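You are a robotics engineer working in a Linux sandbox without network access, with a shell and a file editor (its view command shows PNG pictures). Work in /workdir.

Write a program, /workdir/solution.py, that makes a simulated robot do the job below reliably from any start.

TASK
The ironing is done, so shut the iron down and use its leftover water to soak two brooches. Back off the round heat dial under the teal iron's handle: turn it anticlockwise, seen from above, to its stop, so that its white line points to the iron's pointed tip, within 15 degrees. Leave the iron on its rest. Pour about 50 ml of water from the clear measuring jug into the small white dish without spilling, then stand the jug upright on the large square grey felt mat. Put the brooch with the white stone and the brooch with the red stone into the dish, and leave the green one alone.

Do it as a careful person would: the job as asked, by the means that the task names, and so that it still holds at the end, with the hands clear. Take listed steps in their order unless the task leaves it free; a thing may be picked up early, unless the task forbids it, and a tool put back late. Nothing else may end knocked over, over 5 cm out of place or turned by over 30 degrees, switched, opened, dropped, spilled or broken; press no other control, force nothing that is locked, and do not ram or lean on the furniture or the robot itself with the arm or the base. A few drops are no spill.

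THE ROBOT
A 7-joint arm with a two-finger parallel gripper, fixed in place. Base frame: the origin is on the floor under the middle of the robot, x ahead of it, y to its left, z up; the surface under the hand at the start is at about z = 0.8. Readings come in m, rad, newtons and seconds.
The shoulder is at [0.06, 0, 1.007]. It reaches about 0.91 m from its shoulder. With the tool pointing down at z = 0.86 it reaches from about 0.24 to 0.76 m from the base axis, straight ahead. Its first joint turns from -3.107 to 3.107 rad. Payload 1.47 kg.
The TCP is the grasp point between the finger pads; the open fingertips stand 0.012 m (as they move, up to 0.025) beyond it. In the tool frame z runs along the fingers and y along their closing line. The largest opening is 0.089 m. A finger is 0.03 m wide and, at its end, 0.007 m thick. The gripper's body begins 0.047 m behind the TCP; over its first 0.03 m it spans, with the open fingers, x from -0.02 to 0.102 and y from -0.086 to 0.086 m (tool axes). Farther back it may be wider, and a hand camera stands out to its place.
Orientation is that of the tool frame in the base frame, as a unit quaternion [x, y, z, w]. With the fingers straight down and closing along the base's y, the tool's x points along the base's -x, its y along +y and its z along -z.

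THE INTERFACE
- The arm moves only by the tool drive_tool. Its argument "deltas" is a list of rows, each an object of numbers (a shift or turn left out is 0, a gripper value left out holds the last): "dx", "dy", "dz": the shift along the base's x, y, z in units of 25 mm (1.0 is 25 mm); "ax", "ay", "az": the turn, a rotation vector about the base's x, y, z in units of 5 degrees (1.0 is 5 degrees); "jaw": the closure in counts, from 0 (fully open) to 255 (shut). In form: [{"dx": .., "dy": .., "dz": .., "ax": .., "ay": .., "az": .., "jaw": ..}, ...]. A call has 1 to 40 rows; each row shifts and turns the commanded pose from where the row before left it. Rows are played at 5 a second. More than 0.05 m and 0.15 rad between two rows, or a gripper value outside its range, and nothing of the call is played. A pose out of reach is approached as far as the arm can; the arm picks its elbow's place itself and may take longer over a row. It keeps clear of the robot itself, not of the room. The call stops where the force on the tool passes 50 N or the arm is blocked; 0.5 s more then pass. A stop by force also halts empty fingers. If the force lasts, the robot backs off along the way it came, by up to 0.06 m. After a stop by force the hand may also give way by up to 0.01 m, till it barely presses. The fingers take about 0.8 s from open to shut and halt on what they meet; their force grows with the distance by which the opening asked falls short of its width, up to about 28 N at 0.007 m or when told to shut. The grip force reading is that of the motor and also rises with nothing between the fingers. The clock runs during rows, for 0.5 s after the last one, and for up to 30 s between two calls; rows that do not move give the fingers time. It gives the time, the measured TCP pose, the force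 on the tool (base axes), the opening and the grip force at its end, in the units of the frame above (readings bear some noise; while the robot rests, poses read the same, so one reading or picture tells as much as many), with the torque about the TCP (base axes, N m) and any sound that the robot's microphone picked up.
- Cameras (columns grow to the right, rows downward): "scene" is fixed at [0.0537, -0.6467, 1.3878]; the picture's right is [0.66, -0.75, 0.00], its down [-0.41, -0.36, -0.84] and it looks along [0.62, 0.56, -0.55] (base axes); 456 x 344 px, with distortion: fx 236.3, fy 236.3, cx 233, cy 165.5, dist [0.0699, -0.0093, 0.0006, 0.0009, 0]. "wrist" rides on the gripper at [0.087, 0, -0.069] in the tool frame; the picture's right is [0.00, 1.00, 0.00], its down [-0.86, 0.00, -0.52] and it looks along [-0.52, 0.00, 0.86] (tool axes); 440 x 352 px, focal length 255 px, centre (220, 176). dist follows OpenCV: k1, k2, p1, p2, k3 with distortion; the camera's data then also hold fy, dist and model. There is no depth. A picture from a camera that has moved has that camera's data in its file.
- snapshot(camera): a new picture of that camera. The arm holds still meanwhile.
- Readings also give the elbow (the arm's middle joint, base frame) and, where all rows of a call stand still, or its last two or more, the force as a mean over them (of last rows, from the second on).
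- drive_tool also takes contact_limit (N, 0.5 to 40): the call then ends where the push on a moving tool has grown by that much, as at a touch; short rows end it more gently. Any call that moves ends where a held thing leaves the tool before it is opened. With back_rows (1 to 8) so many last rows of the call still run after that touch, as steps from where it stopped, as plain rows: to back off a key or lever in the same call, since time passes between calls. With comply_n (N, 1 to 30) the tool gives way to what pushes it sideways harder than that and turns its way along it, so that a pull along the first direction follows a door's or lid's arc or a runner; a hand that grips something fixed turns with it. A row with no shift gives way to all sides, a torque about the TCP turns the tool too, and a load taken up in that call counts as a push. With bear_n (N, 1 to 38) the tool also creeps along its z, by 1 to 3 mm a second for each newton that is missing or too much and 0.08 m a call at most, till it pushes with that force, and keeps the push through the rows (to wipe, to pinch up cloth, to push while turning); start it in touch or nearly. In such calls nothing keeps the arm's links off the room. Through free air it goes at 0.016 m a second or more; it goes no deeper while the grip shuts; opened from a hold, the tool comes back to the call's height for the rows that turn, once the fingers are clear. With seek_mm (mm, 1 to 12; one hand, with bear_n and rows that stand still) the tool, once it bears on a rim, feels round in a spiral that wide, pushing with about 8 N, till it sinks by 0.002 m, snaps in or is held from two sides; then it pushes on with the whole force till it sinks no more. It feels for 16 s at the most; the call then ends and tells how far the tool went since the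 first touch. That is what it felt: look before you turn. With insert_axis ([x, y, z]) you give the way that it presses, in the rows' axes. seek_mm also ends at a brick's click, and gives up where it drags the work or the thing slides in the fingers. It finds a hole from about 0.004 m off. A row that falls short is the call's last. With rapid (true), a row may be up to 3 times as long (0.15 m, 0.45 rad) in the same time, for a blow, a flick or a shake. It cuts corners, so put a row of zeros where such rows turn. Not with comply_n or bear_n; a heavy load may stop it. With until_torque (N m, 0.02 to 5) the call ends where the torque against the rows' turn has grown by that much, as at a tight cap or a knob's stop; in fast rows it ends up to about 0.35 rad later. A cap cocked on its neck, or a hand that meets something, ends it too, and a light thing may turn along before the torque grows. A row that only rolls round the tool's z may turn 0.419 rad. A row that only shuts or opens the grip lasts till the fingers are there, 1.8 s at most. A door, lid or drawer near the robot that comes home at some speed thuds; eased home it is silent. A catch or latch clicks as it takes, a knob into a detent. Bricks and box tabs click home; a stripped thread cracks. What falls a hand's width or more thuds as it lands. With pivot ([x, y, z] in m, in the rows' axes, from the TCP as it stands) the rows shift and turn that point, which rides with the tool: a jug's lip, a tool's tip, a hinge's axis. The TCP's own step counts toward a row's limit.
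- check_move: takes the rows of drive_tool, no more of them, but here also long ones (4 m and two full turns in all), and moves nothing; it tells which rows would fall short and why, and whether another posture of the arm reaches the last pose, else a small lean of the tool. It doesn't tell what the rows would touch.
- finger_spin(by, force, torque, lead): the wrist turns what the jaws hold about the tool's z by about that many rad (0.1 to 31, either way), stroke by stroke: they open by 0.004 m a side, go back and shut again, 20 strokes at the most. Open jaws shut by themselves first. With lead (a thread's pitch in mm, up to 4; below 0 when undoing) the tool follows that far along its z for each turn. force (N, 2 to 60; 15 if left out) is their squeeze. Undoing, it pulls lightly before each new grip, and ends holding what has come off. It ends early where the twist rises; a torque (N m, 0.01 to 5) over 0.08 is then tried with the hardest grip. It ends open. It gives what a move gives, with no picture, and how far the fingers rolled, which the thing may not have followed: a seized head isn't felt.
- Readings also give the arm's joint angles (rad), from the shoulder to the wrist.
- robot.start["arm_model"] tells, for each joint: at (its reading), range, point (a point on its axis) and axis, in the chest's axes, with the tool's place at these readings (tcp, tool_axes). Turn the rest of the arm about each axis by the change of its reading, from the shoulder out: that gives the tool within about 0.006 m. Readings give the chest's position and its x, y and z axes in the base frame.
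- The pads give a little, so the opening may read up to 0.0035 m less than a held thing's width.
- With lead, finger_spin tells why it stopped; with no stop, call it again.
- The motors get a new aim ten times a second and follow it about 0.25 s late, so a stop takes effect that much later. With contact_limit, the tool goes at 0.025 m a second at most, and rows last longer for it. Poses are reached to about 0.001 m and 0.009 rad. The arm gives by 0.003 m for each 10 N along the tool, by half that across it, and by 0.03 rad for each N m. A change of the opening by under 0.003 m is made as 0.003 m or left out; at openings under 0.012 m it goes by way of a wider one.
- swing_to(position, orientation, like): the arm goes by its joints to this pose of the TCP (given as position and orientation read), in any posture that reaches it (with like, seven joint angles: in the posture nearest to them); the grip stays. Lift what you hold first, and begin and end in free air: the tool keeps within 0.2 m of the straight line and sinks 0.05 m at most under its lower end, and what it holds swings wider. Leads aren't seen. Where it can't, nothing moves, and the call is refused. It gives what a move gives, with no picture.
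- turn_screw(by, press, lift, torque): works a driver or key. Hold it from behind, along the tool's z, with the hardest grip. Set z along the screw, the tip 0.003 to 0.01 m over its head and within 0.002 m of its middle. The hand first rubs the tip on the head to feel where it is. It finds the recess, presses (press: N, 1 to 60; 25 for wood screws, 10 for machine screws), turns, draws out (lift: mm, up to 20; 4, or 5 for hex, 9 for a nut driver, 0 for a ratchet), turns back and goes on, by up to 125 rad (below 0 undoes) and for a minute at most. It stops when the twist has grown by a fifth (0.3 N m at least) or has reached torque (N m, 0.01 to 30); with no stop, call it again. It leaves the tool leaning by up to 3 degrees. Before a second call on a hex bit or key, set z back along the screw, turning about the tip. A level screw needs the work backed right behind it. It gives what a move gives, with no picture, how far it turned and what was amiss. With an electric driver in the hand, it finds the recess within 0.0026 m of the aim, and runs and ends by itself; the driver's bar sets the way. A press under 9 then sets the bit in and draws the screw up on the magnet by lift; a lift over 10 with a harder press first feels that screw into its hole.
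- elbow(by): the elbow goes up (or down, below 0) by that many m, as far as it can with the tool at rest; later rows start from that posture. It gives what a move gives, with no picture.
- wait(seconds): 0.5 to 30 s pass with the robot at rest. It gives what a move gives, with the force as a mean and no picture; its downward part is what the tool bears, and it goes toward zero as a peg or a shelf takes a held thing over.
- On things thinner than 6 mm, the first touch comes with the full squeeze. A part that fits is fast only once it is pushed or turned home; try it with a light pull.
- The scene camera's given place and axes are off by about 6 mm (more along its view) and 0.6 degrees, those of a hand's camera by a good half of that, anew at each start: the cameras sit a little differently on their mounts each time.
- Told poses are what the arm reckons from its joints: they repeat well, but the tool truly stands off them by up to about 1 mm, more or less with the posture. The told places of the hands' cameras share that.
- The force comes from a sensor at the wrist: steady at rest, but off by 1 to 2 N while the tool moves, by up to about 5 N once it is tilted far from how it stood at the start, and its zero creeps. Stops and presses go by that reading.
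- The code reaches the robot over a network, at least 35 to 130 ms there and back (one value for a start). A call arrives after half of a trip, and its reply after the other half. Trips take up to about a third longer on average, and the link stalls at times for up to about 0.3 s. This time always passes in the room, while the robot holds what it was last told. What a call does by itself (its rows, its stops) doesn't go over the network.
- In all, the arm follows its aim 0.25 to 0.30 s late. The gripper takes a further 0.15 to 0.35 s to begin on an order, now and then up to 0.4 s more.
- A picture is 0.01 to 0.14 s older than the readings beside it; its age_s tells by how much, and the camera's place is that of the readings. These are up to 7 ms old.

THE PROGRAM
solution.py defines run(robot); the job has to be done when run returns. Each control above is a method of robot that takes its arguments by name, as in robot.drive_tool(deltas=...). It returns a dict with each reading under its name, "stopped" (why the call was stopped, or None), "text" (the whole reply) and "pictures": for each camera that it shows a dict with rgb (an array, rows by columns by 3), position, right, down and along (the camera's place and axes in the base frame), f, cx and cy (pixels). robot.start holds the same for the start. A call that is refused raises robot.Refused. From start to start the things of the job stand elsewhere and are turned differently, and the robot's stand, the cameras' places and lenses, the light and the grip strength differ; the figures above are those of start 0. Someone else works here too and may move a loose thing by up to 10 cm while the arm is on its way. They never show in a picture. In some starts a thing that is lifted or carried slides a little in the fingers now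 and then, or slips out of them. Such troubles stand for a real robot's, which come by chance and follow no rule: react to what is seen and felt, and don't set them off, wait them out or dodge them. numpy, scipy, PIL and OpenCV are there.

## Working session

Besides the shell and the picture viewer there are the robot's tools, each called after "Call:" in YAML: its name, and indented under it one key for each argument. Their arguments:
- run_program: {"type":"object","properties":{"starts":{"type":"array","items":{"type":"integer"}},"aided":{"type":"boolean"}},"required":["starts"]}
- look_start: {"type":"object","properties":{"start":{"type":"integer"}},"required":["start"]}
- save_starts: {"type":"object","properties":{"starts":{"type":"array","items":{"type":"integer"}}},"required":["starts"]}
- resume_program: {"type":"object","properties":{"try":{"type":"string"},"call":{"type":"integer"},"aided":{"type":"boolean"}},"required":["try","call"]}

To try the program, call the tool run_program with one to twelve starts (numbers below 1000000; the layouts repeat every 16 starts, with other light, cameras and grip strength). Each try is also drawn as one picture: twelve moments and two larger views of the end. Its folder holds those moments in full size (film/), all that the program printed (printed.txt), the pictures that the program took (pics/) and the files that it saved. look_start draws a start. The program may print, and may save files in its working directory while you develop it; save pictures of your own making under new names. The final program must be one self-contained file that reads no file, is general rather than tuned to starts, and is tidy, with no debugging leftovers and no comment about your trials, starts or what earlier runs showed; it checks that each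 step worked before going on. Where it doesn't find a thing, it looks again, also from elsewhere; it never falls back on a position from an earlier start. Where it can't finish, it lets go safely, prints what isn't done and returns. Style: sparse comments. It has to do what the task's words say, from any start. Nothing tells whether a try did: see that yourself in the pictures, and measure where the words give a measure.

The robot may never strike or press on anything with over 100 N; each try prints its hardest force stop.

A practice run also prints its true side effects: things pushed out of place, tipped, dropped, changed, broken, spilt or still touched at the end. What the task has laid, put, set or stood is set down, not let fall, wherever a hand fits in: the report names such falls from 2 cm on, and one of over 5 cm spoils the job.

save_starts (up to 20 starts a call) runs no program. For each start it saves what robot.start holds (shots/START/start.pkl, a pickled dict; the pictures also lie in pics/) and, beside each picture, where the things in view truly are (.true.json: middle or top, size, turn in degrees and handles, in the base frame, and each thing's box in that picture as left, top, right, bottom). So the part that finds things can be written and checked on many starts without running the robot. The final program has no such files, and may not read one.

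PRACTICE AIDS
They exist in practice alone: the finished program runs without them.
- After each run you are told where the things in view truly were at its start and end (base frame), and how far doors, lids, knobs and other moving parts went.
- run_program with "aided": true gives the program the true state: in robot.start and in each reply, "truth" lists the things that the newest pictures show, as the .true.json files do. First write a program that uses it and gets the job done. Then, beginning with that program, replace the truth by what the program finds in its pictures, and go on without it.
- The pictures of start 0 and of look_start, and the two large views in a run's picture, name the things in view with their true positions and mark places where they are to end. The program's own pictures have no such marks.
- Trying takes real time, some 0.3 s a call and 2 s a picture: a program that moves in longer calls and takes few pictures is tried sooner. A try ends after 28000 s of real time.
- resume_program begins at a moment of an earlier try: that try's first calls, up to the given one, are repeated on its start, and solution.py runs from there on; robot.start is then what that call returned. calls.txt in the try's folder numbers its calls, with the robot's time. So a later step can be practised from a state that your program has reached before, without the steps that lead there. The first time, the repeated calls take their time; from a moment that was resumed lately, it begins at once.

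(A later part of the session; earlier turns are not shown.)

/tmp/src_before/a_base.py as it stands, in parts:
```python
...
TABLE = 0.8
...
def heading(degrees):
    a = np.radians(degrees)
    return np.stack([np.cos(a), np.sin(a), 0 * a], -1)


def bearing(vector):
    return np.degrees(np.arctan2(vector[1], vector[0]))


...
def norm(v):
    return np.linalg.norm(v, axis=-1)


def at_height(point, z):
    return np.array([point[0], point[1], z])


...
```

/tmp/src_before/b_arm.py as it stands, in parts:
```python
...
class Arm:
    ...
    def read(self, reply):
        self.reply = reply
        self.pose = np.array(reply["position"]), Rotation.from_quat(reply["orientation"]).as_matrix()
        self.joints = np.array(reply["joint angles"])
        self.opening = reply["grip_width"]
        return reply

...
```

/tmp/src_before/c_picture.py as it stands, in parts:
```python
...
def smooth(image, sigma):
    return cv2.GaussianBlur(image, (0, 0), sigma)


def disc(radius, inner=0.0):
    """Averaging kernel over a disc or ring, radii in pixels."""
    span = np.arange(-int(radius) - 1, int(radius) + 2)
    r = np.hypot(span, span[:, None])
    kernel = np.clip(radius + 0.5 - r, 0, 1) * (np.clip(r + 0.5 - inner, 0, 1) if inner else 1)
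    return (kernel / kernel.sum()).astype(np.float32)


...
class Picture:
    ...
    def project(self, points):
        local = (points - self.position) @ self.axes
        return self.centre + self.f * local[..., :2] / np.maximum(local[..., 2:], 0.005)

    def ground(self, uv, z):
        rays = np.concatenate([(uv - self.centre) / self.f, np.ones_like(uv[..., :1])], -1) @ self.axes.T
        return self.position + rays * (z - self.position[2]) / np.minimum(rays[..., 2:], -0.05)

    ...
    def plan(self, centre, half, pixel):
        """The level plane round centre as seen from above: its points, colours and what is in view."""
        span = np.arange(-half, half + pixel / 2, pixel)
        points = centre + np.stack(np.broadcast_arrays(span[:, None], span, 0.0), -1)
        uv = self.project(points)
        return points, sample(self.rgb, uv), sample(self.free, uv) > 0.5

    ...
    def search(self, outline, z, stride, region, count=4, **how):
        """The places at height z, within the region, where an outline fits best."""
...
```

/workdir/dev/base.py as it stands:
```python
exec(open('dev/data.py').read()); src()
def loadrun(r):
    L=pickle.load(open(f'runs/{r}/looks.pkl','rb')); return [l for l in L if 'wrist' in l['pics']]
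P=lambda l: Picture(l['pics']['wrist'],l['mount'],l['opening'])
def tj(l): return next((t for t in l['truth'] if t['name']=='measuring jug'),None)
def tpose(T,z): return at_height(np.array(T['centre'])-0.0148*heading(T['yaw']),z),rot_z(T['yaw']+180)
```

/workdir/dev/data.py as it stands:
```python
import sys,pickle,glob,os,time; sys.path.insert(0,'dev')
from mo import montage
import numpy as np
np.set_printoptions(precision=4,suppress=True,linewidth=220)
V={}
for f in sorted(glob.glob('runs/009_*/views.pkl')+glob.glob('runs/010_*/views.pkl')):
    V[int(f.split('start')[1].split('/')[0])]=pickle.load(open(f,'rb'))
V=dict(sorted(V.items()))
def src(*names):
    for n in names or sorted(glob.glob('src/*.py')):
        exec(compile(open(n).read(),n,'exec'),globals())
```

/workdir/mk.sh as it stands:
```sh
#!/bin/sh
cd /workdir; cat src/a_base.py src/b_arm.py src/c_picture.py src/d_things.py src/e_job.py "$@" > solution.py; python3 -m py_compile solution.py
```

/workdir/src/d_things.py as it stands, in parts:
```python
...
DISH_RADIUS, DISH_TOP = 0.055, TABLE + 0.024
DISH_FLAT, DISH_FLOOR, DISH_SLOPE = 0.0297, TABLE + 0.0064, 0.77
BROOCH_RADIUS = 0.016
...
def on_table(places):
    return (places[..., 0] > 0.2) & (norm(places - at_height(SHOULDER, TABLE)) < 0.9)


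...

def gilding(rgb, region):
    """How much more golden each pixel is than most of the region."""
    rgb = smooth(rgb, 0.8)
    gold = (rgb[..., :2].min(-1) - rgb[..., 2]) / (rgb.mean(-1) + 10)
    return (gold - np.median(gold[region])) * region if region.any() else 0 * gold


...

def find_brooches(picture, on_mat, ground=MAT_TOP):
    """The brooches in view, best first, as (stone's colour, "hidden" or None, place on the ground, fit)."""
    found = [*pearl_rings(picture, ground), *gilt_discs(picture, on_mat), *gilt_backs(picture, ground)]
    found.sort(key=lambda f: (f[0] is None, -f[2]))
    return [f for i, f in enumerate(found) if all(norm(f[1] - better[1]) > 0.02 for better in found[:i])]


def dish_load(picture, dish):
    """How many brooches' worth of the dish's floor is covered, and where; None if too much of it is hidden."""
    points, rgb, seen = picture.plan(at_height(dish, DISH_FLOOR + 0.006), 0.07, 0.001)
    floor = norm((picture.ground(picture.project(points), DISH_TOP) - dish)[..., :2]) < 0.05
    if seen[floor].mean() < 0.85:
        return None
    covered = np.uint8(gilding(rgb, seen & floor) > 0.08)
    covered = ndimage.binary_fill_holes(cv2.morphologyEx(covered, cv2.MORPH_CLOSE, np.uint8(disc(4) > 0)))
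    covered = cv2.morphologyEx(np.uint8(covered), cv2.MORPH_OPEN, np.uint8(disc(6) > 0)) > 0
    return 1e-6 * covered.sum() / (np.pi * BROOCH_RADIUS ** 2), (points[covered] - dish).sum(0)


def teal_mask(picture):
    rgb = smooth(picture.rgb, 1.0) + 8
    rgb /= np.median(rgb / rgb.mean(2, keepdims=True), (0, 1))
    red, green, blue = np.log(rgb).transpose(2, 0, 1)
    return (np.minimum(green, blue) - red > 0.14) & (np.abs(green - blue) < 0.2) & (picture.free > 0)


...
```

View /workdir/out/a.png

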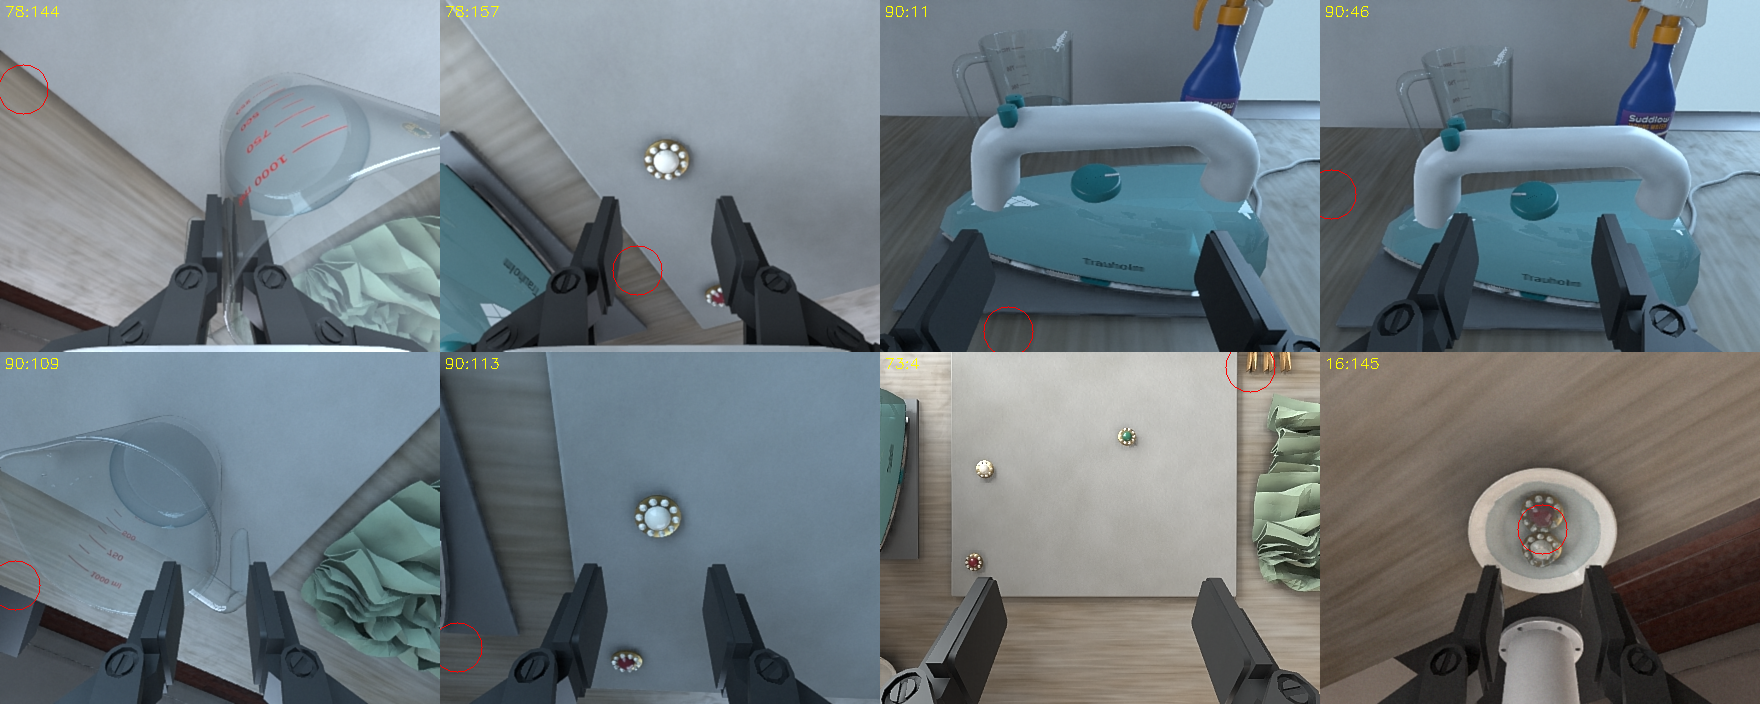

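```bash
cd /workdir; python3 - <<'E'
p='src/d_things.py'; s=open(p).read()
old=s[s.index('def gilding(rgb, region):'):s.index('def find_brooches(')]
new='''def gilding(rgb):
    rgb = smooth(rgb, 0.8)
    return (rgb[..., :2].min(-1) - rgb[..., 2]) / (rgb.mean(-1) + 10)


def gilt_backs(picture, ground):
    """Brooches that lie face down, as they may after a fall."""
    points, rgb, seen = picture.plan(picture.ground(picture.centre, ground + 0.006), 0.3, 0.001)
    core, whole, outside = (cv2.filter2D(gilding(rgb), -1, disc(*radii)) for radii in ((5,), (16,), (22, 17)))
    fit = (whole - outside) * (core - outside > 0.2) * (cv2.filter2D(1.0 * seen, -1, disc(22)) > 0.9) * on_table(points)
    for peak in zip(*np.nonzero((fit > 0.16) & (fit == ndimage.maximum_filter(fit, 25)))):
        yield "hidden", at_height(points[peak], ground), 4 + fit[peak]


'''
s=s.replace(old,new)
old=s[s.index('def dish_load('):s.index('def teal_mask(')]
new='''def dish_load(picture, dish):
    """How many brooches' worth of the dish's floor is covered, and towards which heading."""
    points, rgb, seen = picture.plan(at_height(dish, DISH_FLOOR + 0.006), 0.07, 0.001)
    floor = seen & (norm((picture.ground(picture.project(points), DISH_TOP) - dish)[..., :2]) < 0.046)
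    gold = gilding(rgb)
    covered = np.uint8(floor & (gold > np.median(gold[floor]) + THR))
    covered = ndimage.binary_fill_holes(cv2.morphologyEx(covered, cv2.MORPH_CLOSE, np.uint8(disc(3) > 0)))
    covered = ndimage.binary_opening(covered, disc(7) > 0)
    return 1e-6 * covered.sum() / (np.pi * BROOCH_RADIUS ** 2), bearing((points[covered] - dish).sum(0))


'''
s=s.replace(old,new)
open(p,'w').write(s)
E
cat > /tmp/t4.py <<'E'
exec(open('dev/base.py').read())
import re
out=[]
for d in sorted(glob.glob('runs/01[6-9]_*')+glob.glob('runs/020_*')):
    txt=open(d+'/log.txt').read().split('\n'); L={l['n']:l for l in loadrun(d[5:])}
    want=None
    for l in txt:
        m=re.search(r'> dish_shows (\d)',l)
        if m: want=int(m.group(1))
        if '< dish_shows' in l: want=None
        m=re.search(r'find_dish <pic (\d+)> fn = \(\[(.*?)\]',l)
        if m and want:
            r=[]
            for THR in (0.04,0.05,0.06,0.07):
                r.append(dish_load(P(L[int(m.group(1))]),np.array([float(x) for x in m.group(2).split()]))[0])
            r=np.array(r); e=r-want
            if (e<-0.15).any() or (e>0.25*want).any(): print(f"{d[-2:]}:{m.group(1)} w{want} ",r.round(2))
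t=time.time(); n=0
for d in sorted(glob.glob('runs/019_*')+glob.glob('runs/020_*')):
    for l in loadrun(d[5:]):
        n+=1
        for g in (TABLE,):
            f=list(gilt_backs(P(l),g))
            if f: print(d[5:],l['n'],[(x[1][:2],round(float(x[2]),2)) for x in f])
print(n,time.time()-t)
E
python3 /tmp/t4.py
```

```text
16:145 w2  [2.21 1.21 0.   0.  ]
21:164 w2  [2.52 2.45 2.4  2.33]
28:163 w2  [2.51 2.45 2.4  2.34]
t9:156 w2  [2.52 2.44 2.39 2.35]
22:142 w2  [2.52 2.49 2.44 2.4 ]
68:157 w2  [1.87 1.84 1.82 1.78]
68:159 w2  [1.76 1.75 1.73 1.7 ]
68:161 w2  [1.08 1.06 1.05 1.03]
68:163 w2  [1.87 1.85 1.81 1.77]
71:176 w2  [2.6  2.43 2.39 2.34]
80:167 w1  [1.31 1.29 1.25 1.24]
80:169 w1  [1.31 1.28 1.25 1.22]
80:171 w1  [1.28 1.25 1.22 1.19]
80:234 w2  [1.94 1.88 1.86 1.84]
82:136 w1  [0. 0. 0. 0.]
82:138 w1  [0. 0. 0. 0.]
82:140 w1  [0. 0. 0. 0.]
82:142 w1  [0. 0. 0. 0.]
85:128 w1  [0. 0. 0. 0.]
85:130 w1  [0. 0. 0. 0.]
85:132 w1  [0. 0. 0. 0.]
85:134 w1  [0. 0. 0. 0.]
85:174 w2  [1.15 1.12 1.09 1.06]
85:176 w2  [1.18 1.13 1.09 1.06]
85:178 w2  [1.15 1.11 1.08 1.04]
85:180 w2  [1.12 1.08 1.03 1.  ]
019_start64 6 [(array([0.7714, 0.4543]), 4.17), (array([0.7984, 0.4913]), 4.2), (array([0.8384, 0.4513]), 4.23)]
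019_start64 8 [(array([0.7869, 0.4888]), 4.21), (array([0.7989, 0.5048]), 4.21), (array([0.8339, 0.4578]), 4.33)]
019_start64 11 [(array([0.4838, 0.5616]), 4.17), (array([0.5388, 0.5266]), 4.18), (array([0.5398, 0.5646]), 4.19), (array([0.6318, 0.3606]), 4.17), (array([0.6918, 0.3726]), 4.16)]
019_start64 14 [(array([0.5093, 0.5551]), 4.19), (array([0.5123, 0.6001]), 4.17), (array([0.6323, 0.3621]), 4.16), (array([0.6943, 0.3711]), 4.17)]
019_start64 46 [(array([0.4933, 0.497 ]), 4.21), (array([0.5473, 0.476 ]), 4.2), (array([0.5503, 0.509 ]), 4.19), (array([0.6383, 0.356 ]), 4.17), (array([0.6833, 0.362 ]), 4.18)]
019_start64 49 [(array([0.7741, 0.4567]), 4.17), (array([0.8051, 0.4307]), 4.23), (array([0.8151, 0.4897]), 4.21), (array([0.8261, 0.4267]), 4.21), (array([0.8551, 0.4157]), 4.19)]
019_start64 51 [(array([0.7734, 0.459 ]), 4.18), (array([0.8064, 0.431 ]), 4.24), (array([0.8144, 0.49  ]), 4.21), (array([0.8364, 0.428 ]), 4.2)]
019_start67 6 [(array([0.6634, 0.1611]), 4.18), (array([0.6934, 0.1601]), 4.19), (array([0.8164, 0.4511]), 4.17), (array([0.8404, 0.3921]), 4.18)]
019_start67 8 [(array([0.8056, 0.4649]), 4.19), (array([0.8346, 0.4089]), 4.29)]
019_start67 11 [(array([0.4695, 0.5258]), 4.17), (array([0.5225, 0.5438]), 4.16), (array([0.5245, 0.4928]), 4.19), (array([0.6285, 0.3168]), 4.17), (array([0.6885, 0.3288]), 4.17)]
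019_start67 14 [(array([0.4885, 0.5982]), 4.18), (array([0.4975, 0.5132]), 4.2), (array([0.6265, 0.3142]), 4.18), (array([0.6895, 0.3262]), 4.17)]
019_start67 46 [(array([0.487 , 0.4635]), 4.18), (array([0.539 , 0.4385]), 4.22), (array([0.543 , 0.4725]), 4.16), (array([0.633 , 0.3075]), 4.17), (array([0.684 , 0.3165]), 4.18)]
019_start67 49 [(array([0.7781, 0.4083]), 4.16), (array([0.8111, 0.3863]), 4.2), (array([0.8341, 0.4483]), 4.18), (array([0.8391, 0.3883]), 4.18)]
019_start67 51 [(array([0.7754, 0.4096]), 4.16), (array([0.8144, 0.3886]), 4.19), (array([0.8214, 0.1896]), 4.19), (array([0.8384, 0.4496]), 4.18), (array([0.8484, 0.3906]), 4.19)]
019_start68 6 [(array([0.771 , 0.4628]), 4.17), (array([0.797 , 0.4968]), 4.17), (array([0.839 , 0.4498]), 4.26)]
019_start68 8 [(array([0.7937, 0.4928]), 4.19), (array([0.8347, 0.4578]), 4.29)]
019_start68 11 [(array([0.4611, 0.5549]), 4.18), (array([0.4641, 0.5029]), 4.17), (array([0.5181, 0.5229]), 4.19), (array([0.5211, 0.5599]), 4.18), (array([0.6231, 0.3639]), 4.18), (array([0.6821, 0.3759]), 4.17)]
019_start68 14 [(array([0.4417, 0.5815]), 4.17), (array([0.5067, 0.5435]), 4.21), (array([0.5107, 0.5835]), 4.19), (array([0.6277, 0.3635]), 4.17), (array([0.6887, 0.3735]), 4.17)]
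019_start68 46 [(array([0.4878, 0.5005]), 4.23), (array([0.5408, 0.4775]), 4.2), (array([0.5448, 0.5095]), 4.21), (array([0.6338, 0.3605]), 4.17), (array([0.6778, 0.3675]), 4.19)]
019_start68 49 [(array([0.8029, 0.4347]), 4.19), (array([0.8129, 0.4927]), 4.18), (array([0.8209, 0.4337]), 4.2), (array([0.8539, 0.4237]), 4.18)]
019_start68 51 [(array([0.6863, 0.1534]), 4.27), (array([0.7773, 0.4594]), 4.17), (array([0.8083, 0.4344]), 4.21), (array([0.8123, 0.4934]), 4.18), (array([0.8453, 0.4294]), 4.19)]
019_start68 177 [(array([0.779 , 0.4618]), 4.18), (array([0.803 , 0.4958]), 4.19), (array([0.836 , 0.4548]), 4.2)]
019_start68 179 [(array([0.6797, 0.2029]), 4.21)]
019_start68 181 [(array([0.6887, 0.2019]), 4.19), (array([0.7777, 0.4599]), 4.18), (array([0.8037, 0.4959]), 4.18), (array([0.8427, 0.4419]), 4.21)]
019_start68 187 [(array([0.658 , 0.3009]), 4.18)]
019_start70 6 [(array([0.8006, 0.4933]), 4.17), (array([0.8076, 0.4403]), 4.18), (array([0.8366, 0.4543]), 4.19)]
019_start70 8 [(array([0.5786, 0.2421]), 4.16), (array([0.7886, 0.4871]), 4.19), (array([0.8016, 0.5081]), 4.18), (array([0.8346, 0.4581]), 4.3)]
019_start70 11 [(array([0.4635, 0.566 ]), 4.18), (array([0.5185, 0.532 ]), 4.2), (array([0.5215, 0.571 ]), 4.18), (array([0.6265, 0.364 ]), 4.16), (array([0.6895, 0.375 ]), 4.17)]
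019_start70 14 [(array([0.4313, 0.5976]), 4.17), (array([0.4923, 0.5536]), 4.22), (array([0.4983, 0.5946]), 4.18), (array([0.6263, 0.3606]), 4.17), (array([0.6923, 0.3716]), 4.18)]
019_start70 46 [(array([0.4806, 0.5044]), 4.22), (array([0.5346, 0.4804]), 4.21), (array([0.5386, 0.5154]), 4.18), (array([0.6306, 0.3544]), 4.17), (array([0.6846, 0.3644]), 4.19)]
019_start70 49 [(array([0.8102, 0.4959]), 4.16), (array([0.8382, 0.4349]), 4.18)]
019_start70 51 [(array([0.594 , 0.1328]), 4.18), (array([0.635 , 0.1318]), 4.18), (array([0.636 , 0.1068]), 4.18), (array([0.777 , 0.4558]), 4.17), (array([0.804 , 0.4918]), 4.17), (array([0.846 , 0.4358]), 4.19)]
019_start70 55 [(array([0.7007, 0.1762]), 4.21)]
019_start70 63 [(array([0.7966, 0.2379]), 4.16)]
019_start70 203 [(array([0.2439, 0.282 ]), 4.16)]
019_start71 6 [(array([0.8054, 0.4971]), 4.17)]
019_start71 8 [(array([0.7922, 0.4901]), 4.18), (array([0.8032, 0.5071]), 4.19), (array([0.8342, 0.4581]), 4.25)]
019_start71 11 [(array([0.5085, 0.5447]), 4.18), (array([0.5135, 0.5827]), 4.16), (array([0.6235, 0.3687]), 4.17), (array([0.6835, 0.3807]), 4.17)]
019_start71 14 [(array([0.4771, 0.654 ]), 4.18), (array([0.4881, 0.566 ]), 4.18), (array([0.4941, 0.609 ]), 4.16), (array([0.6261, 0.365 ]), 4.17), (array([0.6871, 0.377 ]), 4.17)]
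019_start71 46 [(array([0.4821, 0.514 ]), 4.18), (array([0.4861, 0.464 ]), 4.16), (array([0.5331, 0.49  ]), 4.21), (array([0.5381, 0.524 ]), 4.16), (array([0.6331, 0.361 ]), 4.17), (array([0.6801, 0.369 ]), 4.19)]
019_start73 11 [(array([0.4717, 0.6105]), 4.18), (array([0.5277, 0.5795]), 4.19), (array([0.5297, 0.6175]), 4.17), (array([0.6257, 0.4145]), 4.17), (array([0.6867, 0.4255]), 4.18)]
019_start73 14 [(array([0.449 , 0.6472]), 4.17), (array([0.487 , 0.7012]), 4.18), (array([0.508 , 0.6042]), 4.2), (array([0.511 , 0.6472]), 4.18), (array([0.627 , 0.4132]), 4.18), (array([0.689 , 0.4242]), 4.18)]
019_start73 46 [(array([0.4875, 0.5534]), 4.22), (array([0.5395, 0.5314]), 4.21), (array([0.5435, 0.5634]), 4.18), (array([0.6295, 0.4074]), 4.17), (array([0.6775, 0.4164]), 4.18)]
019_start73 55 [(array([0.7739, 0.5004]), 4.16)]
019_start75 6 [(array([0.8068, 0.4862]), 4.17)]
019_start75 8 [(array([0.8034, 0.5068]), 4.17), (array([0.8354, 0.4558]), 4.28)]
019_start75 11 [(array([0.475, 0.583]), 4.17), (array([0.479, 0.53 ]), 4.16), (array([0.532, 0.548]), 4.19), (array([0.63 , 0.367]), 4.17)]
019_start75 14 [(array([0.464 , 0.5209]), 4.16), (array([0.503 , 0.6459]), 4.19), (array([0.511 , 0.5749]), 4.19), (array([0.631 , 0.3649]), 4.18), (array([0.694 , 0.3759]), 4.17)]
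019_start75 46 [(array([0.4945, 0.516 ]), 4.21), (array([0.4965, 0.473 ]), 4.16), (array([0.5465, 0.492 ]), 4.21), (array([0.6335, 0.358 ]), 4.17), (array([0.6845, 0.367 ]), 4.17)]
019_start75 49 [(array([0.7765, 0.4568]), 4.17), (array([0.8135, 0.4908]), 4.17), (array([0.8145, 0.4358]), 4.19)]
019_start75 51 [(array([0.6956, 0.1609]), 4.21), (array([0.8136, 0.4909]), 4.17), (array([0.8176, 0.4359]), 4.21)]
019_start76 6 [(array([0.6638, 0.1465]), 4.17), (array([0.6878, 0.1455]), 4.19), (array([0.8098, 0.4395]), 4.18)]
019_start76 8 [(array([0.8045, 0.46  ]), 4.19), (array([0.8355, 0.407 ]), 4.31)]
019_start76 11 [(array([0.5254, 0.5005]), 4.18), (array([0.6314, 0.3175]), 4.16)]
019_start76 14 [(array([0.492, 0.601]), 4.17), (array([0.499, 0.522]), 4.19), (array([0.506, 0.563]), 4.17), (array([0.632, 0.314]), 4.17), (array([0.692, 0.324]), 4.16)]
019_start76 46 [(array([0.4888, 0.4649]), 4.17), (array([0.5408, 0.4399]), 4.21), (array([0.5438, 0.4769]), 4.17), (array([0.6348, 0.3079]), 4.16), (array([0.6848, 0.3159]), 4.17), (array([0.8058, 0.5029]), 4.16)]
019_start76 49 [(array([0.7769, 0.4102]), 4.16), (array([0.8069, 0.3832]), 4.22), (array([0.8299, 0.4432]), 4.2), (array([0.8309, 0.3802]), 4.19)]
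019_start76 51 [(array([0.7758, 0.4094]), 4.17), (array([0.8108, 0.3834]), 4.23), (array([0.8178, 0.1764]), 4.16), (array([0.8328, 0.4434]), 4.21), (array([0.8418, 0.3814]), 4.19), (array([0.8798, 0.3704]), 4.17)]
019_start77 6 [(array([0.8  , 0.496]), 4.16), (array([0.835, 0.457]), 4.18)]
019_start77 8 [(array([0.7893, 0.4893]), 4.17), (array([0.8023, 0.5073]), 4.17), (array([0.8343, 0.4583]), 4.28)]
019_start77 11 [(array([0.4652, 0.5661]), 4.18), (array([0.5182, 0.5351]), 4.18), (array([0.5222, 0.5741]), 4.16), (array([0.6262, 0.3641]), 4.18), (array([0.6852, 0.3751]), 4.17)]
019_start77 14 [(array([0.4865, 0.6432]), 4.17), (array([0.4965, 0.5662]), 4.18), (array([0.6275, 0.3652]), 4.17), (array([0.6875, 0.3752]), 4.18)]
019_start77 46 [(array([0.483 , 0.5131]), 4.19), (array([0.535 , 0.4901]), 4.2), (array([0.63  , 0.3581]), 4.16), (array([0.68  , 0.3661]), 4.18)]
019_start77 49 [(array([0.8308, 0.4289]), 4.16)]
019_start77 51 [(array([0.8411, 0.4315]), 4.17)]
019_start78 6 [(array([0.7786, 0.4529]), 4.17), (array([0.8036, 0.4869]), 4.18)]
019_start78 8 [(array([0.7917, 0.4895]), 4.19), (array([0.8037, 0.5065]), 4.19), (array([0.8347, 0.4575]), 4.3)]
019_start78 10 [(array([0.7775, 0.4537]), 4.17), (array([0.8025, 0.4927]), 4.17)]
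019_start78 13 [(array([0.5248, 0.6243]), 4.2), (array([0.5278, 0.5673]), 4.17), (array([0.6288, 0.3743]), 4.17)]
019_start78 16 [(array([0.5063, 0.589 ]), 4.17), (array([0.5073, 0.643 ]), 4.19), (array([0.6303, 0.37  ]), 4.17), (array([0.6943, 0.382 ]), 4.17)]
019_start78 48 [(array([0.4914, 0.5319]), 4.17), (array([0.5434, 0.5059]), 4.19), (array([0.6344, 0.3659]), 4.16), (array([0.6824, 0.3759]), 4.18)]
019_start78 51 [(array([0.7776, 0.459 ]), 4.17), (array([0.8086, 0.433 ]), 4.23), (array([0.8136, 0.492 ]), 4.19), (array([0.8316, 0.431 ]), 4.2)]
019_start78 53 [(array([0.7791, 0.4571]), 4.17), (array([0.8151, 0.4321]), 4.25), (array([0.8151, 0.4891]), 4.2), (array([0.8211, 0.2281]), 4.21), (array([0.8471, 0.4301]), 4.21)]
019_start79 6 [(array([0.6639, 0.1616]), 4.17), (array([0.6909, 0.1606]), 4.19), (array([0.8179, 0.4506]), 4.18)]
019_start79 8 [(array([0.8073, 0.4649]), 4.19), (array([0.8363, 0.4089]), 4.31)]
019_start79 11 [(array([0.5269, 0.4989]), 4.17)]
019_start79 14 [(array([0.4981, 0.5356]), 4.18), (array([0.4991, 0.5916]), 4.19)]
019_start79 46 [(array([0.5355, 0.4517]), 4.19)]
019_start79 49 [(array([0.7734, 0.4074]), 4.17), (array([0.8144, 0.3854]), 4.23)]
019_start79 51 [(array([0.7135, 0.1157]), 4.24), (array([0.7745, 0.4087]), 4.17)]
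019_start79 93 [(array([0.7213, 0.1393]), 4.24)]
019_start79 95 [(array([0.7307, 0.1432]), 4.16)]
019_start91 6 [(array([0.7939, 0.495 ]), 4.18), (array([0.8399, 0.449 ]), 4.21)]
019_start91 8 [(array([0.8009, 0.5071]), 4.19), (array([0.8339, 0.4591]), 4.31)]
019_start91 11 [(array([0.5231, 0.5181]), 4.19)]
019_start91 14 [(array([0.5053, 0.5363]), 4.19)]
019_start91 46 [(array([0.4901, 0.4943]), 4.18), (array([0.5401, 0.4733]), 4.2), (array([0.6781, 0.3643]), 4.16)]
019_start91 49 [(array([0.775 , 0.4618]), 4.16), (array([0.811 , 0.4958]), 4.19), (array([0.812 , 0.4388]), 4.19)]
019_start91 51 [(array([0.6551, 0.1431]), 4.18), (array([0.6911, 0.1681]), 4.19), (array([0.7771, 0.4541]), 4.17), (array([0.8121, 0.4941]), 4.19), (array([0.8161, 0.4391]), 4.19)]
020_start80 6 [(array([0.7962, 0.4888]), 4.16), (array([0.8392, 0.4438]), 4.22)]
020_start80 8 [(array([0.5778, 0.2417]), 4.16), (array([0.7888, 0.4877]), 4.18), (array([0.8018, 0.5077]), 4.19), (array([0.8328, 0.4557]), 4.29)]
020_start80 11 [(array([0.4775, 0.5579]), 4.19), (array([0.5325, 0.5259]), 4.2), (array([0.5365, 0.5629]), 4.19), (array([0.6295, 0.3629]), 4.18), (array([0.6885, 0.3739]), 4.18)]
020_start80 14 [(array([0.4461, 0.5879]), 4.18), (array([0.5101, 0.5479]), 4.21), (array([0.5151, 0.5879]), 4.19), (array([0.6291, 0.3619]), 4.18), (array([0.6911, 0.3719]), 4.18)]
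020_start80 46 [(array([0.4934, 0.5009]), 4.23), (array([0.5454, 0.4789]), 4.21), (array([0.5494, 0.5119]), 4.18), (array([0.6334, 0.3559]), 4.18), (array([0.6814, 0.3649]), 4.19)]
020_start80 49 [(array([0.8051, 0.4305]), 4.2), (array([0.8171, 0.4865]), 4.16), (array([0.8261, 0.4265]), 4.19)]
020_start80 51 [(array([0.8068, 0.4304]), 4.22), (array([0.8158, 0.4884]), 4.17), (array([0.8378, 0.4284]), 4.19)]
020_start80 167 [(array([ 0.26  , -0.1229]), 4.36)]
020_start80 169 [(array([ 0.2677, -0.1212]), 4.33)]
020_start80 171 [(array([ 0.2632, -0.1222]), 4.36)]
020_start80 200 [(array([ 0.2688, -0.1208]), 4.32)]
020_start80 202 [(array([ 0.2568, -0.131 ]), 4.31)]
020_start80 206 [(array([0.7989, 0.492 ]), 4.16), (array([0.8419, 0.445 ]), 4.22)]
020_start80 208 [(array([0.6769, 0.1983]), 4.22)]
020_start80 210 [(array([0.6796, 0.1982]), 4.19), (array([0.8386, 0.4382]), 4.18)]
020_start80 212 [(array([ 0.2579, -0.1212]), 4.33)]
020_start80 216 [(array([ 0.2531, -0.1308]), 4.32), (array([0.6541, 0.2982]), 4.17)]
020_start80 228 [(array([ 0.2583, -0.1227]), 4.32)]
020_start80 234 [(array([ 0.2592, -0.1243]), 4.32)]
020_start80 236 [(array([ 0.269 , -0.1205]), 4.31)]
020_start80 238 [(array([ 0.264 , -0.1235]), 4.32)]
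020_start80 261 [(array([ 0.2706, -0.1206]), 4.3)]
020_start80 263 [(array([ 0.2557, -0.1332]), 4.28)]
020_start80 265 [(array([ 0.2614, -0.1268]), 4.19)]
020_start80 267 [(array([0.8002, 0.4916]), 4.16), (array([0.8412, 0.4466]), 4.22)]
020_start80 269 [(array([0.6764, 0.1991]), 4.22)]
020_start80 271 [(array([0.6797, 0.197 ]), 4.2), (array([0.8397, 0.438 ]), 4.19)]
020_start80 273 [(array([ 0.2631, -0.1212]), 4.21)]
020_start80 277 [(array([0.6183, 0.3228]), 4.16), (array([0.6543, 0.2978]), 4.17)]
020_start81 6 [(array([0.771 , 0.5048]), 4.16)]
020_start81 8 [(array([0.7842, 0.5342]), 4.18)]
020_start81 11 [(array([0.4694, 0.6205]), 4.16), (array([0.5254, 0.5885]), 4.18), (array([0.5284, 0.6265]), 4.16), (array([0.6294, 0.4165]), 4.16), (array([0.6884, 0.4275]), 4.17)]
020_start81 14 [(array([0.4906, 0.6981]), 4.18), (array([0.5006, 0.6151]), 4.2), (array([0.5046, 0.6571]), 4.17), (array([0.6276, 0.4141]), 4.17), (array([0.6906, 0.4251]), 4.17)]
020_start81 46 [(array([0.4895, 0.5593]), 4.18), (array([0.5415, 0.5383]), 4.2), (array([0.5435, 0.5743]), 4.17), (array([0.6335, 0.4083]), 4.16), (array([0.6825, 0.4173]), 4.17)]
020_start81 49 [(array([0.7751, 0.5092]), 4.17), (array([0.8081, 0.4832]), 4.22)]
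020_start81 51 [(array([0.7745, 0.5071]), 4.17), (array([0.8105, 0.4851]), 4.23), (array([0.8205, 0.2851]), 4.23)]
020_start81 54 [(array([0.8   , 0.2886]), 4.18)]
020_start82 6 [(array([0.7725, 0.5057]), 4.16)]
020_start82 8 [(array([0.7841, 0.5342]), 4.17)]
020_start82 11 [(array([0.5256, 0.5873]), 4.18), (array([0.5286, 0.6233]), 4.16), (array([0.6276, 0.4143]), 4.17), (array([0.6866, 0.4263]), 4.16)]
020_start82 14 [(array([0.4874, 0.7028]), 4.16), (array([0.5014, 0.6078]), 4.2), (array([0.5064, 0.6518]), 4.17), (array([0.6284, 0.4128]), 4.17), (array([0.6904, 0.4238]), 4.16)]
020_start82 46 [(array([0.4884, 0.556 ]), 4.17), (array([0.5414, 0.534 ]), 4.2), (array([0.5434, 0.57  ]), 4.17), (array([0.6374, 0.411 ]), 4.16), (array([0.6804, 0.416 ]), 4.18)]
020_start82 49 [(array([0.7747, 0.5118]), 4.18), (array([0.8087, 0.4848]), 4.24)]
020_start82 51 [(array([0.7758, 0.5136]), 4.17), (array([0.8148, 0.4866]), 4.24)]
020_start83 6 [(array([0.6822, 0.1567]), 4.18), (array([0.7682, 0.4057]), 4.17), (array([0.8092, 0.4477]), 4.18), (array([0.8402, 0.3897]), 4.19)]
020_start83 8 [(array([0.6607, 0.1565]), 4.16), (array([0.6897, 0.1545]), 4.18), (array([0.7757, 0.4085]), 4.16), (array([0.8167, 0.4465]), 4.18), (array([0.8457, 0.3885]), 4.2)]
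020_start83 11 [(array([0.4277, 0.4796]), 4.18), (array([0.4827, 0.4526]), 4.21), (array([0.6117, 0.3076]), 4.17), (array([0.6677, 0.3186]), 4.18)]
020_start83 14 [(array([0.4117, 0.5122]), 4.17), (array([0.4697, 0.4762]), 4.23), (array([0.4727, 0.5212]), 4.18), (array([0.6167, 0.3072]), 4.17), (array([0.6747, 0.3182]), 4.18)]
020_start83 30 [(array([0.4647, 0.4356]), 4.22), (array([0.5157, 0.4136]), 4.21), (array([0.6237, 0.3026]), 4.17), (array([0.6667, 0.3126]), 4.17), (array([0.7897, 0.4726]), 4.18), (array([0.7957, 0.4946]), 4.17), (array([0.8307, 0.4646]), 4.18)]
020_start83 33 [(array([0.7756, 0.4067]), 4.17), (array([0.8176, 0.4477]), 4.18), (array([0.8466, 0.3887]), 4.18)]
020_start83 36 [(array([0.4278, 0.4874]), 4.18), (array([0.4818, 0.4594]), 4.22), (array([0.6118, 0.3084]), 4.17)]
020_start83 39 [(array([0.4093, 0.5128]), 4.18), (array([0.4193, 0.4408]), 4.16), (array([0.4683, 0.4758]), 4.22), (array([0.4723, 0.5198]), 4.17), (array([0.6153, 0.3058]), 4.17)]
020_start83 79 [(array([0.4631, 0.4309]), 4.22), (array([0.5141, 0.4099]), 4.21), (array([0.6201, 0.2989]), 4.17), (array([0.6701, 0.3089]), 4.2), (array([0.7901, 0.4729]), 4.18), (array([0.7971, 0.4999]), 4.17), (array([0.8311, 0.4639]), 4.18)]
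020_start83 82 [(array([0.6882, 0.1521]), 4.18), (array([0.7752, 0.4061]), 4.17), (array([0.8172, 0.4471]), 4.18), (array([0.8462, 0.3881]), 4.19)]
020_start83 85 [(array([0.4233, 0.4844]), 4.18), (array([0.4733, 0.5044]), 4.16), (array([0.4773, 0.4554]), 4.21), (array([0.6103, 0.3084]), 4.16), (array([0.6673, 0.3184]), 4.18)]
020_start83 88 [(array([0.4058, 0.513 ]), 4.18), (array([0.4148, 0.44  ]), 4.16), (array([0.4638, 0.477 ]), 4.22), (array([0.4678, 0.519 ]), 4.18), (array([0.6148, 0.307 ]), 4.17), (array([0.6728, 0.318 ]), 4.18)]
020_start83 108 [(array([0.46 , 0.432]), 4.22), (array([0.511, 0.411]), 4.21), (array([0.621, 0.301]), 4.17), (array([0.669, 0.309]), 4.2), (array([0.79 , 0.476]), 4.18), (array([0.828, 0.469]), 4.16)]
020_start83 111 [(array([0.6905, 0.152 ]), 4.18), (array([0.7755, 0.406 ]), 4.17), (array([0.8185, 0.448 ]), 4.19), (array([0.8465, 0.389 ]), 4.19)]
020_start83 114 [(array([0.4218, 0.4792]), 4.18), (array([0.4268, 0.4252]), 4.16), (array([0.4708, 0.5012]), 4.16), (array([0.4748, 0.4522]), 4.21), (array([0.6658, 0.3172]), 4.18)]
020_start83 117 [(array([0.4044, 0.5062]), 4.17), (array([0.4144, 0.4352]), 4.17), (array([0.4644, 0.4702]), 4.22), (array([0.4674, 0.5132]), 4.18), (array([0.6134, 0.3052]), 4.17), (array([0.6714, 0.3162]), 4.18)]
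020_start83 133 [(array([0.4613, 0.4294]), 4.22), (array([0.5123, 0.4084]), 4.21), (array([0.6203, 0.2994]), 4.17), (array([0.6683, 0.3084]), 4.2), (array([0.7893, 0.4744]), 4.18), (array([0.7963, 0.4984]), 4.17), (array([0.8303, 0.4654]), 4.19)]
020_start83 136 [(array([0.6933, 0.1514]), 4.19), (array([0.7753, 0.4064]), 4.17), (array([0.8173, 0.4474]), 4.18), (array([0.8443, 0.3884]), 4.2)]
020_start83 139 [(array([0.4198, 0.4828]), 4.18), (array([0.4708, 0.5018]), 4.17), (array([0.4748, 0.4548]), 4.21), (array([0.6088, 0.3078]), 4.16), (array([0.6668, 0.3178]), 4.18)]
020_start83 142 [(array([0.4025, 0.5051]), 4.17), (array([0.4115, 0.4351]), 4.16), (array([0.4625, 0.4691]), 4.22), (array([0.4655, 0.5111]), 4.18), (array([0.6125, 0.3041]), 4.17), (array([0.6705, 0.3161]), 4.18)]
020_start83 166 [(array([0.4589, 0.4259]), 4.22), (array([0.5099, 0.4059]), 4.21), (array([0.6199, 0.2979]), 4.17), (array([0.6689, 0.3079]), 4.2), (array([0.7899, 0.4749]), 4.17), (array([0.7959, 0.4969]), 4.17), (array([0.8299, 0.4659]), 4.17)]
020_start84 6 [(array([0.7786, 0.4541]), 4.16), (array([0.8046, 0.4981]), 4.17)]
020_start84 8 [(array([0.7929, 0.4908]), 4.18), (array([0.8029, 0.5078]), 4.17), (array([0.8339, 0.4588]), 4.24)]
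020_start84 11 [(array([0.4505, 0.5677]), 4.18), (array([0.5045, 0.5337]), 4.22), (array([0.5075, 0.5717]), 4.17), (array([0.6815, 0.3777]), 4.17)]
020_start84 14 [(array([0.4722, 0.655 ]), 4.18), (array([0.4912, 0.557 ]), 4.22), (array([0.4972, 0.597 ]), 4.17), (array([0.6262, 0.363 ]), 4.16), (array([0.6892, 0.374 ]), 4.16)]
020_start84 46 [(array([0.4829, 0.5051]), 4.21), (array([0.5349, 0.4821]), 4.21), (array([0.5379, 0.5151]), 4.17), (array([0.6799, 0.3671]), 4.18)]
020_start84 49 [(array([0.803 , 0.4342]), 4.17), (array([0.825 , 0.4322]), 4.17), (array([0.84  , 0.4262]), 4.17)]
020_start84 51 [(array([0.6893, 0.1506]), 4.27), (array([0.8113, 0.4346]), 4.19), (array([0.8133, 0.4916]), 4.17), (array([0.8493, 0.4296]), 4.17)]
020_start85 6 [(array([0.7776, 0.4523]), 4.16), (array([0.8066, 0.4903]), 4.17), (array([0.8386, 0.4513]), 4.17)]
020_start85 8 [(array([0.6778, 0.2014]), 4.18)]
020_start85 10 [(array([0.6805, 0.1978]), 4.18), (array([0.6985, 0.1988]), 4.17), (array([0.8435, 0.4388]), 4.19)]
020_start85 16 [(array([0.8037, 0.5053]), 4.19), (array([0.8357, 0.4553]), 4.29)]
020_start85 19 [(array([0.5249, 0.543 ]), 4.18), (array([0.6869, 0.377 ]), 4.16)]
020_start85 22 [(array([0.4938, 0.6417]), 4.18), (array([0.4978, 0.5747]), 4.17), (array([0.6288, 0.3647]), 4.17)]
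020_start85 54 [(array([0.4914, 0.5153]), 4.16), (array([0.5414, 0.4923]), 4.19), (array([0.6854, 0.3653]), 4.17)]
020_start85 57 [(array([0.8091, 0.4324]), 4.18), (array([0.8151, 0.4894]), 4.16), (array([0.8431, 0.4264]), 4.18)]
020_start85 59 [(array([0.7782, 0.4495]), 4.16), (array([0.8132, 0.4335]), 4.2), (array([0.8142, 0.4905]), 4.18), (array([0.8502, 0.4295]), 4.18)]
020_start85 128 [(array([0.3354, 0.2357]), 4.26)]
020_start85 130 [(array([0.3373, 0.2355]), 4.26)]
020_start85 132 [(array([0.3381, 0.2361]), 4.24)]
020_start85 134 [(array([0.3365, 0.2356]), 4.26)]
020_start85 136 [(array([0.3337, 0.2353]), 4.26)]
020_start85 138 [(array([0.3356, 0.2357]), 4.26)]
020_start85 140 [(array([0.3344, 0.2364]), 4.26)]
020_start85 142 [(array([0.3312, 0.2347]), 4.2)]
020_start85 146 [(array([0.7782, 0.4553]), 4.16), (array([0.8062, 0.4923]), 4.18)]
020_start85 148 [(array([0.3314, 0.2339]), 4.2), (array([0.6774, 0.1999]), 4.19)]
020_start85 150 [(array([0.6897, 0.197 ]), 4.19), (array([0.8117, 0.494 ]), 4.17), (array([0.8437, 0.438 ]), 4.19)]
020_start85 176 [(array([0.3374, 0.2356]), 4.25)]
020_start85 182 [(array([0.3364, 0.2355]), 4.26)]
020_start85 184 [(array([0.3379, 0.2396]), 4.19)]
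020_start85 188 [(array([0.3319, 0.2361]), 4.2)]
020_start85 192 [(array([0.7781, 0.4466]), 4.16), (array([0.8051, 0.4926]), 4.18)]
020_start85 194 [(array([0.6761, 0.2003]), 4.18)]
020_start85 196 [(array([0.6848, 0.1974]), 4.19), (array([0.8048, 0.4914]), 4.17), (array([0.8438, 0.4374]), 4.19)]
020_start86 6 [(array([0.7997, 0.4955]), 4.17), (array([0.8057, 0.4445]), 4.17), (array([0.8387, 0.4465]), 4.17)]
020_start86 8 [(array([0.7882, 0.4882]), 4.17), (array([0.8022, 0.5082]), 4.18), (array([0.8342, 0.4582]), 4.29)]
020_start86 10 [(array([0.8012, 0.4939]), 4.16), (array([0.8062, 0.4409]), 4.18)]
020_start86 13 [(array([0.4691, 0.5804]), 4.16), (array([0.5241, 0.5474]), 4.18), (array([0.5281, 0.5834]), 4.17)]
020_start86 16 [(array([0.4905, 0.6443]), 4.2), (array([0.4965, 0.5753]), 4.17), (array([0.5025, 0.6163]), 4.17), (array([0.6905, 0.3753]), 4.17)]
020_start86 48 [(array([0.4829, 0.5171]), 4.18), (array([0.5339, 0.4931]), 4.2), (array([0.6839, 0.3651]), 4.17)]
020_start86 51 [(array([0.8087, 0.4936]), 4.16), (array([0.8347, 0.4336]), 4.17)]
020_start86 53 [(array([0.5936, 0.1417]), 4.17), (array([0.8426, 0.4377]), 4.19)]
020_start86 57 [(array([0.6945, 0.1862]), 4.23)]
020_start86 65 [(array([0.7963, 0.2382]), 4.17)]
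020_start87 6 [(array([0.7746, 0.4553]), 4.17), (array([0.7996, 0.4943]), 4.18), (array([0.8356, 0.4563]), 4.2)]
020_start87 10 [(array([0.8016, 0.5064]), 4.19), (array([0.8346, 0.4574]), 4.3)]
020_start87 13 [(array([0.5194, 0.5941]), 4.17), (array([0.5204, 0.5461]), 4.18), (array([0.6264, 0.3671]), 4.17)]
020_start87 16 [(array([0.487 , 0.6436]), 4.2), (array([0.492 , 0.5746]), 4.2), (array([0.499 , 0.6136]), 4.17), (array([0.624 , 0.3636]), 4.18), (array([0.69  , 0.3756]), 4.17)]
020_start87 48 [(array([0.481 , 0.5231]), 4.18), (array([0.534 , 0.4971]), 4.2), (array([0.537 , 0.5341]), 4.17), (array([0.632 , 0.3611]), 4.16), (array([0.681 , 0.3681]), 4.17)]
020_start87 143 [(array([0.3941, 0.1042]), 4.29)]
020_start87 145 [(array([0.3947, 0.1035]), 4.28)]
020_start87 147 [(array([0.3947, 0.104 ]), 4.28)]
020_start87 149 [(array([0.3949, 0.1049]), 4.27)]
020_start87 151 [(array([0.3937, 0.1022]), 4.25)]
020_start87 155 [(array([0.7741, 0.4556]), 4.17), (array([0.7961, 0.4896]), 4.18), (array([0.8371, 0.4536]), 4.21)]
020_start87 157 [(array([0.3936, 0.1005]), 4.23), (array([0.6716, 0.2025]), 4.16)]
020_start87 159 [(array([0.6798, 0.197 ]), 4.19), (array([0.7738, 0.457 ]), 4.16), (array([0.8108, 0.496 ]), 4.17), (array([0.8398, 0.438 ]), 4.2)]
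020_start87 165 [(array([0.3934, 0.1025]), 4.24), (array([0.6204, 0.3225]), 4.17), (array([0.6564, 0.2985]), 4.18)]
020_start88 6 [(array([0.7769, 0.4549]), 4.19), (array([0.8009, 0.4909]), 4.17), (array([0.8369, 0.4539]), 4.19)]
020_start88 10 [(array([0.5799, 0.2435]), 4.17), (array([0.7899, 0.4885]), 4.2), (array([0.8019, 0.5085]), 4.19), (array([0.8349, 0.4575]), 4.31)]
020_start88 13 [(array([0.4659, 0.5901]), 4.16), (array([0.5099, 0.6341]), 4.17), (array([0.5229, 0.5491]), 4.2), (array([0.5259, 0.5861]), 4.18), (array([0.6269, 0.3671]), 4.18), (array([0.6889, 0.3781]), 4.18)]
020_start88 16 [(array([0.4224, 0.6278]), 4.17), (array([0.4874, 0.6478]), 4.21), (array([0.4914, 0.5798]), 4.22), (array([0.4984, 0.6198]), 4.18), (array([0.6254, 0.3638]), 4.18), (array([0.6884, 0.3778]), 4.18)]
020_start88 48 [(array([0.4848, 0.5183]), 4.21), (array([0.4898, 0.4643]), 4.16), (array([0.5388, 0.4923]), 4.21), (array([0.5418, 0.5283]), 4.17), (array([0.6328, 0.3583]), 4.17), (array([0.6628, 0.3713]), 4.19), (array([0.6818, 0.3683]), 4.19)]
020_start88 56 [(array([0.7721, 0.4568]), 4.2), (array([0.8081, 0.4928]), 4.18), (array([0.8251, 0.4438]), 4.27)]
020_start88 59 [(array([0.7694, 0.4569]), 4.17), (array([0.8044, 0.4909]), 4.17)]
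020_start88 64 [(array([0.7713, 0.4538]), 4.2), (array([0.8033, 0.4898]), 4.17)]
020_start88 157 [(array([ 0.3011, -0.0748]), 4.18)]
020_start89 13 [(array([0.5281, 0.5947]), 4.18), (array([0.6311, 0.4167]), 4.16), (array([0.6911, 0.4267]), 4.16)]
020_start89 16 [(array([0.4897, 0.7013]), 4.17), (array([0.4987, 0.6193]), 4.18), (array([0.6287, 0.4133]), 4.17), (array([0.6907, 0.4243]), 4.18)]
020_start89 48 [(array([0.4922, 0.5648]), 4.18), (array([0.5442, 0.5418]), 4.19), (array([0.6362, 0.4088]), 4.16), (array([0.6842, 0.4168]), 4.17)]
020_start89 57 [(array([0.775 , 0.5094]), 4.16)]
020_start90 6 [(array([0.7731, 0.4561]), 4.19), (array([0.7981, 0.4961]), 4.18), (array([0.8351, 0.4571]), 4.23)]
020_start90 8 [(array([0.7726, 0.4515]), 4.16), (array([0.7866, 0.4885]), 4.2), (array([0.8006, 0.5095]), 4.2), (array([0.8336, 0.4585]), 4.35)]
020_start90 11 [(array([0.5177, 0.5308]), 4.19), (array([0.5197, 0.5698]), 4.16), (array([0.6257, 0.3618]), 4.16), (array([0.6827, 0.3728]), 4.16)]
020_start90 14 [(array([0.4822, 0.6471]), 4.16), (array([0.4902, 0.5711]), 4.18), (array([0.4952, 0.6121]), 4.17), (array([0.6242, 0.3641]), 4.16), (array([0.6872, 0.3751]), 4.16)]
020_start90 46 [(array([0.4769, 0.4706]), 4.16), (array([0.4769, 0.5076]), 4.16), (array([0.5309, 0.4856]), 4.2), (array([0.6309, 0.3586]), 4.17), (array([0.6749, 0.3656]), 4.19)]
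020_start90 49 [(array([0.7734, 0.4572]), 4.19), (array([0.8064, 0.4312]), 4.26), (array([0.8144, 0.4902]), 4.2), (array([0.8354, 0.4302]), 4.23)]
020_start90 51 [(array([0.7721, 0.4584]), 4.19), (array([0.8101, 0.4334]), 4.26), (array([0.8131, 0.4914]), 4.21), (array([0.8171, 0.2344]), 4.21), (array([0.8461, 0.4334]), 4.24)]
020_start90 122 [(array([0.2427, 0.1918]), 4.17)]
020_start90 139 [(array([0.2444, 0.1964]), 4.22)]
020_start92 6 [(array([0.6698, 0.1563]), 4.17), (array([0.6958, 0.1553]), 4.19), (array([0.7778, 0.4033]), 4.17), (array([0.8038, 0.4383]), 4.18), (array([0.8208, 0.4453]), 4.18)]
020_start92 8 [(array([0.8068, 0.4583]), 4.19), (array([0.8378, 0.4043]), 4.32)]
020_start92 11 [(array([0.4633, 0.543 ]), 4.17), (array([0.5093, 0.581 ]), 4.17), (array([0.5173, 0.506 ]), 4.18), (array([0.5203, 0.545 ]), 4.19), (array([0.6253, 0.322 ]), 4.17), (array([0.6873, 0.334 ]), 4.17)]
020_start92 14 [(array([0.4876, 0.597 ]), 4.19), (array([0.4946, 0.525 ]), 4.19), (array([0.4996, 0.568 ]), 4.16), (array([0.6266, 0.318 ]), 4.17), (array([0.6906, 0.33  ]), 4.17)]
020_start92 46 [(array([0.4861, 0.4287]), 4.16), (array([0.4861, 0.4727]), 4.18), (array([0.5381, 0.4467]), 4.2), (array([0.5381, 0.4877]), 4.18), (array([0.6321, 0.3127]), 4.16), (array([0.6831, 0.3217]), 4.18)]
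020_start92 49 [(array([0.7788, 0.4089]), 4.16), (array([0.8088, 0.3839]), 4.21), (array([0.8278, 0.4439]), 4.2), (array([0.8298, 0.3819]), 4.19)]
020_start92 51 [(array([0.7786, 0.4076]), 4.17), (array([0.8126, 0.3816]), 4.22), (array([0.8206, 0.1776]), 4.2), (array([0.8326, 0.4416]), 4.2), (array([0.8506, 0.3756]), 4.2)]
1050 144.29855346679688
```

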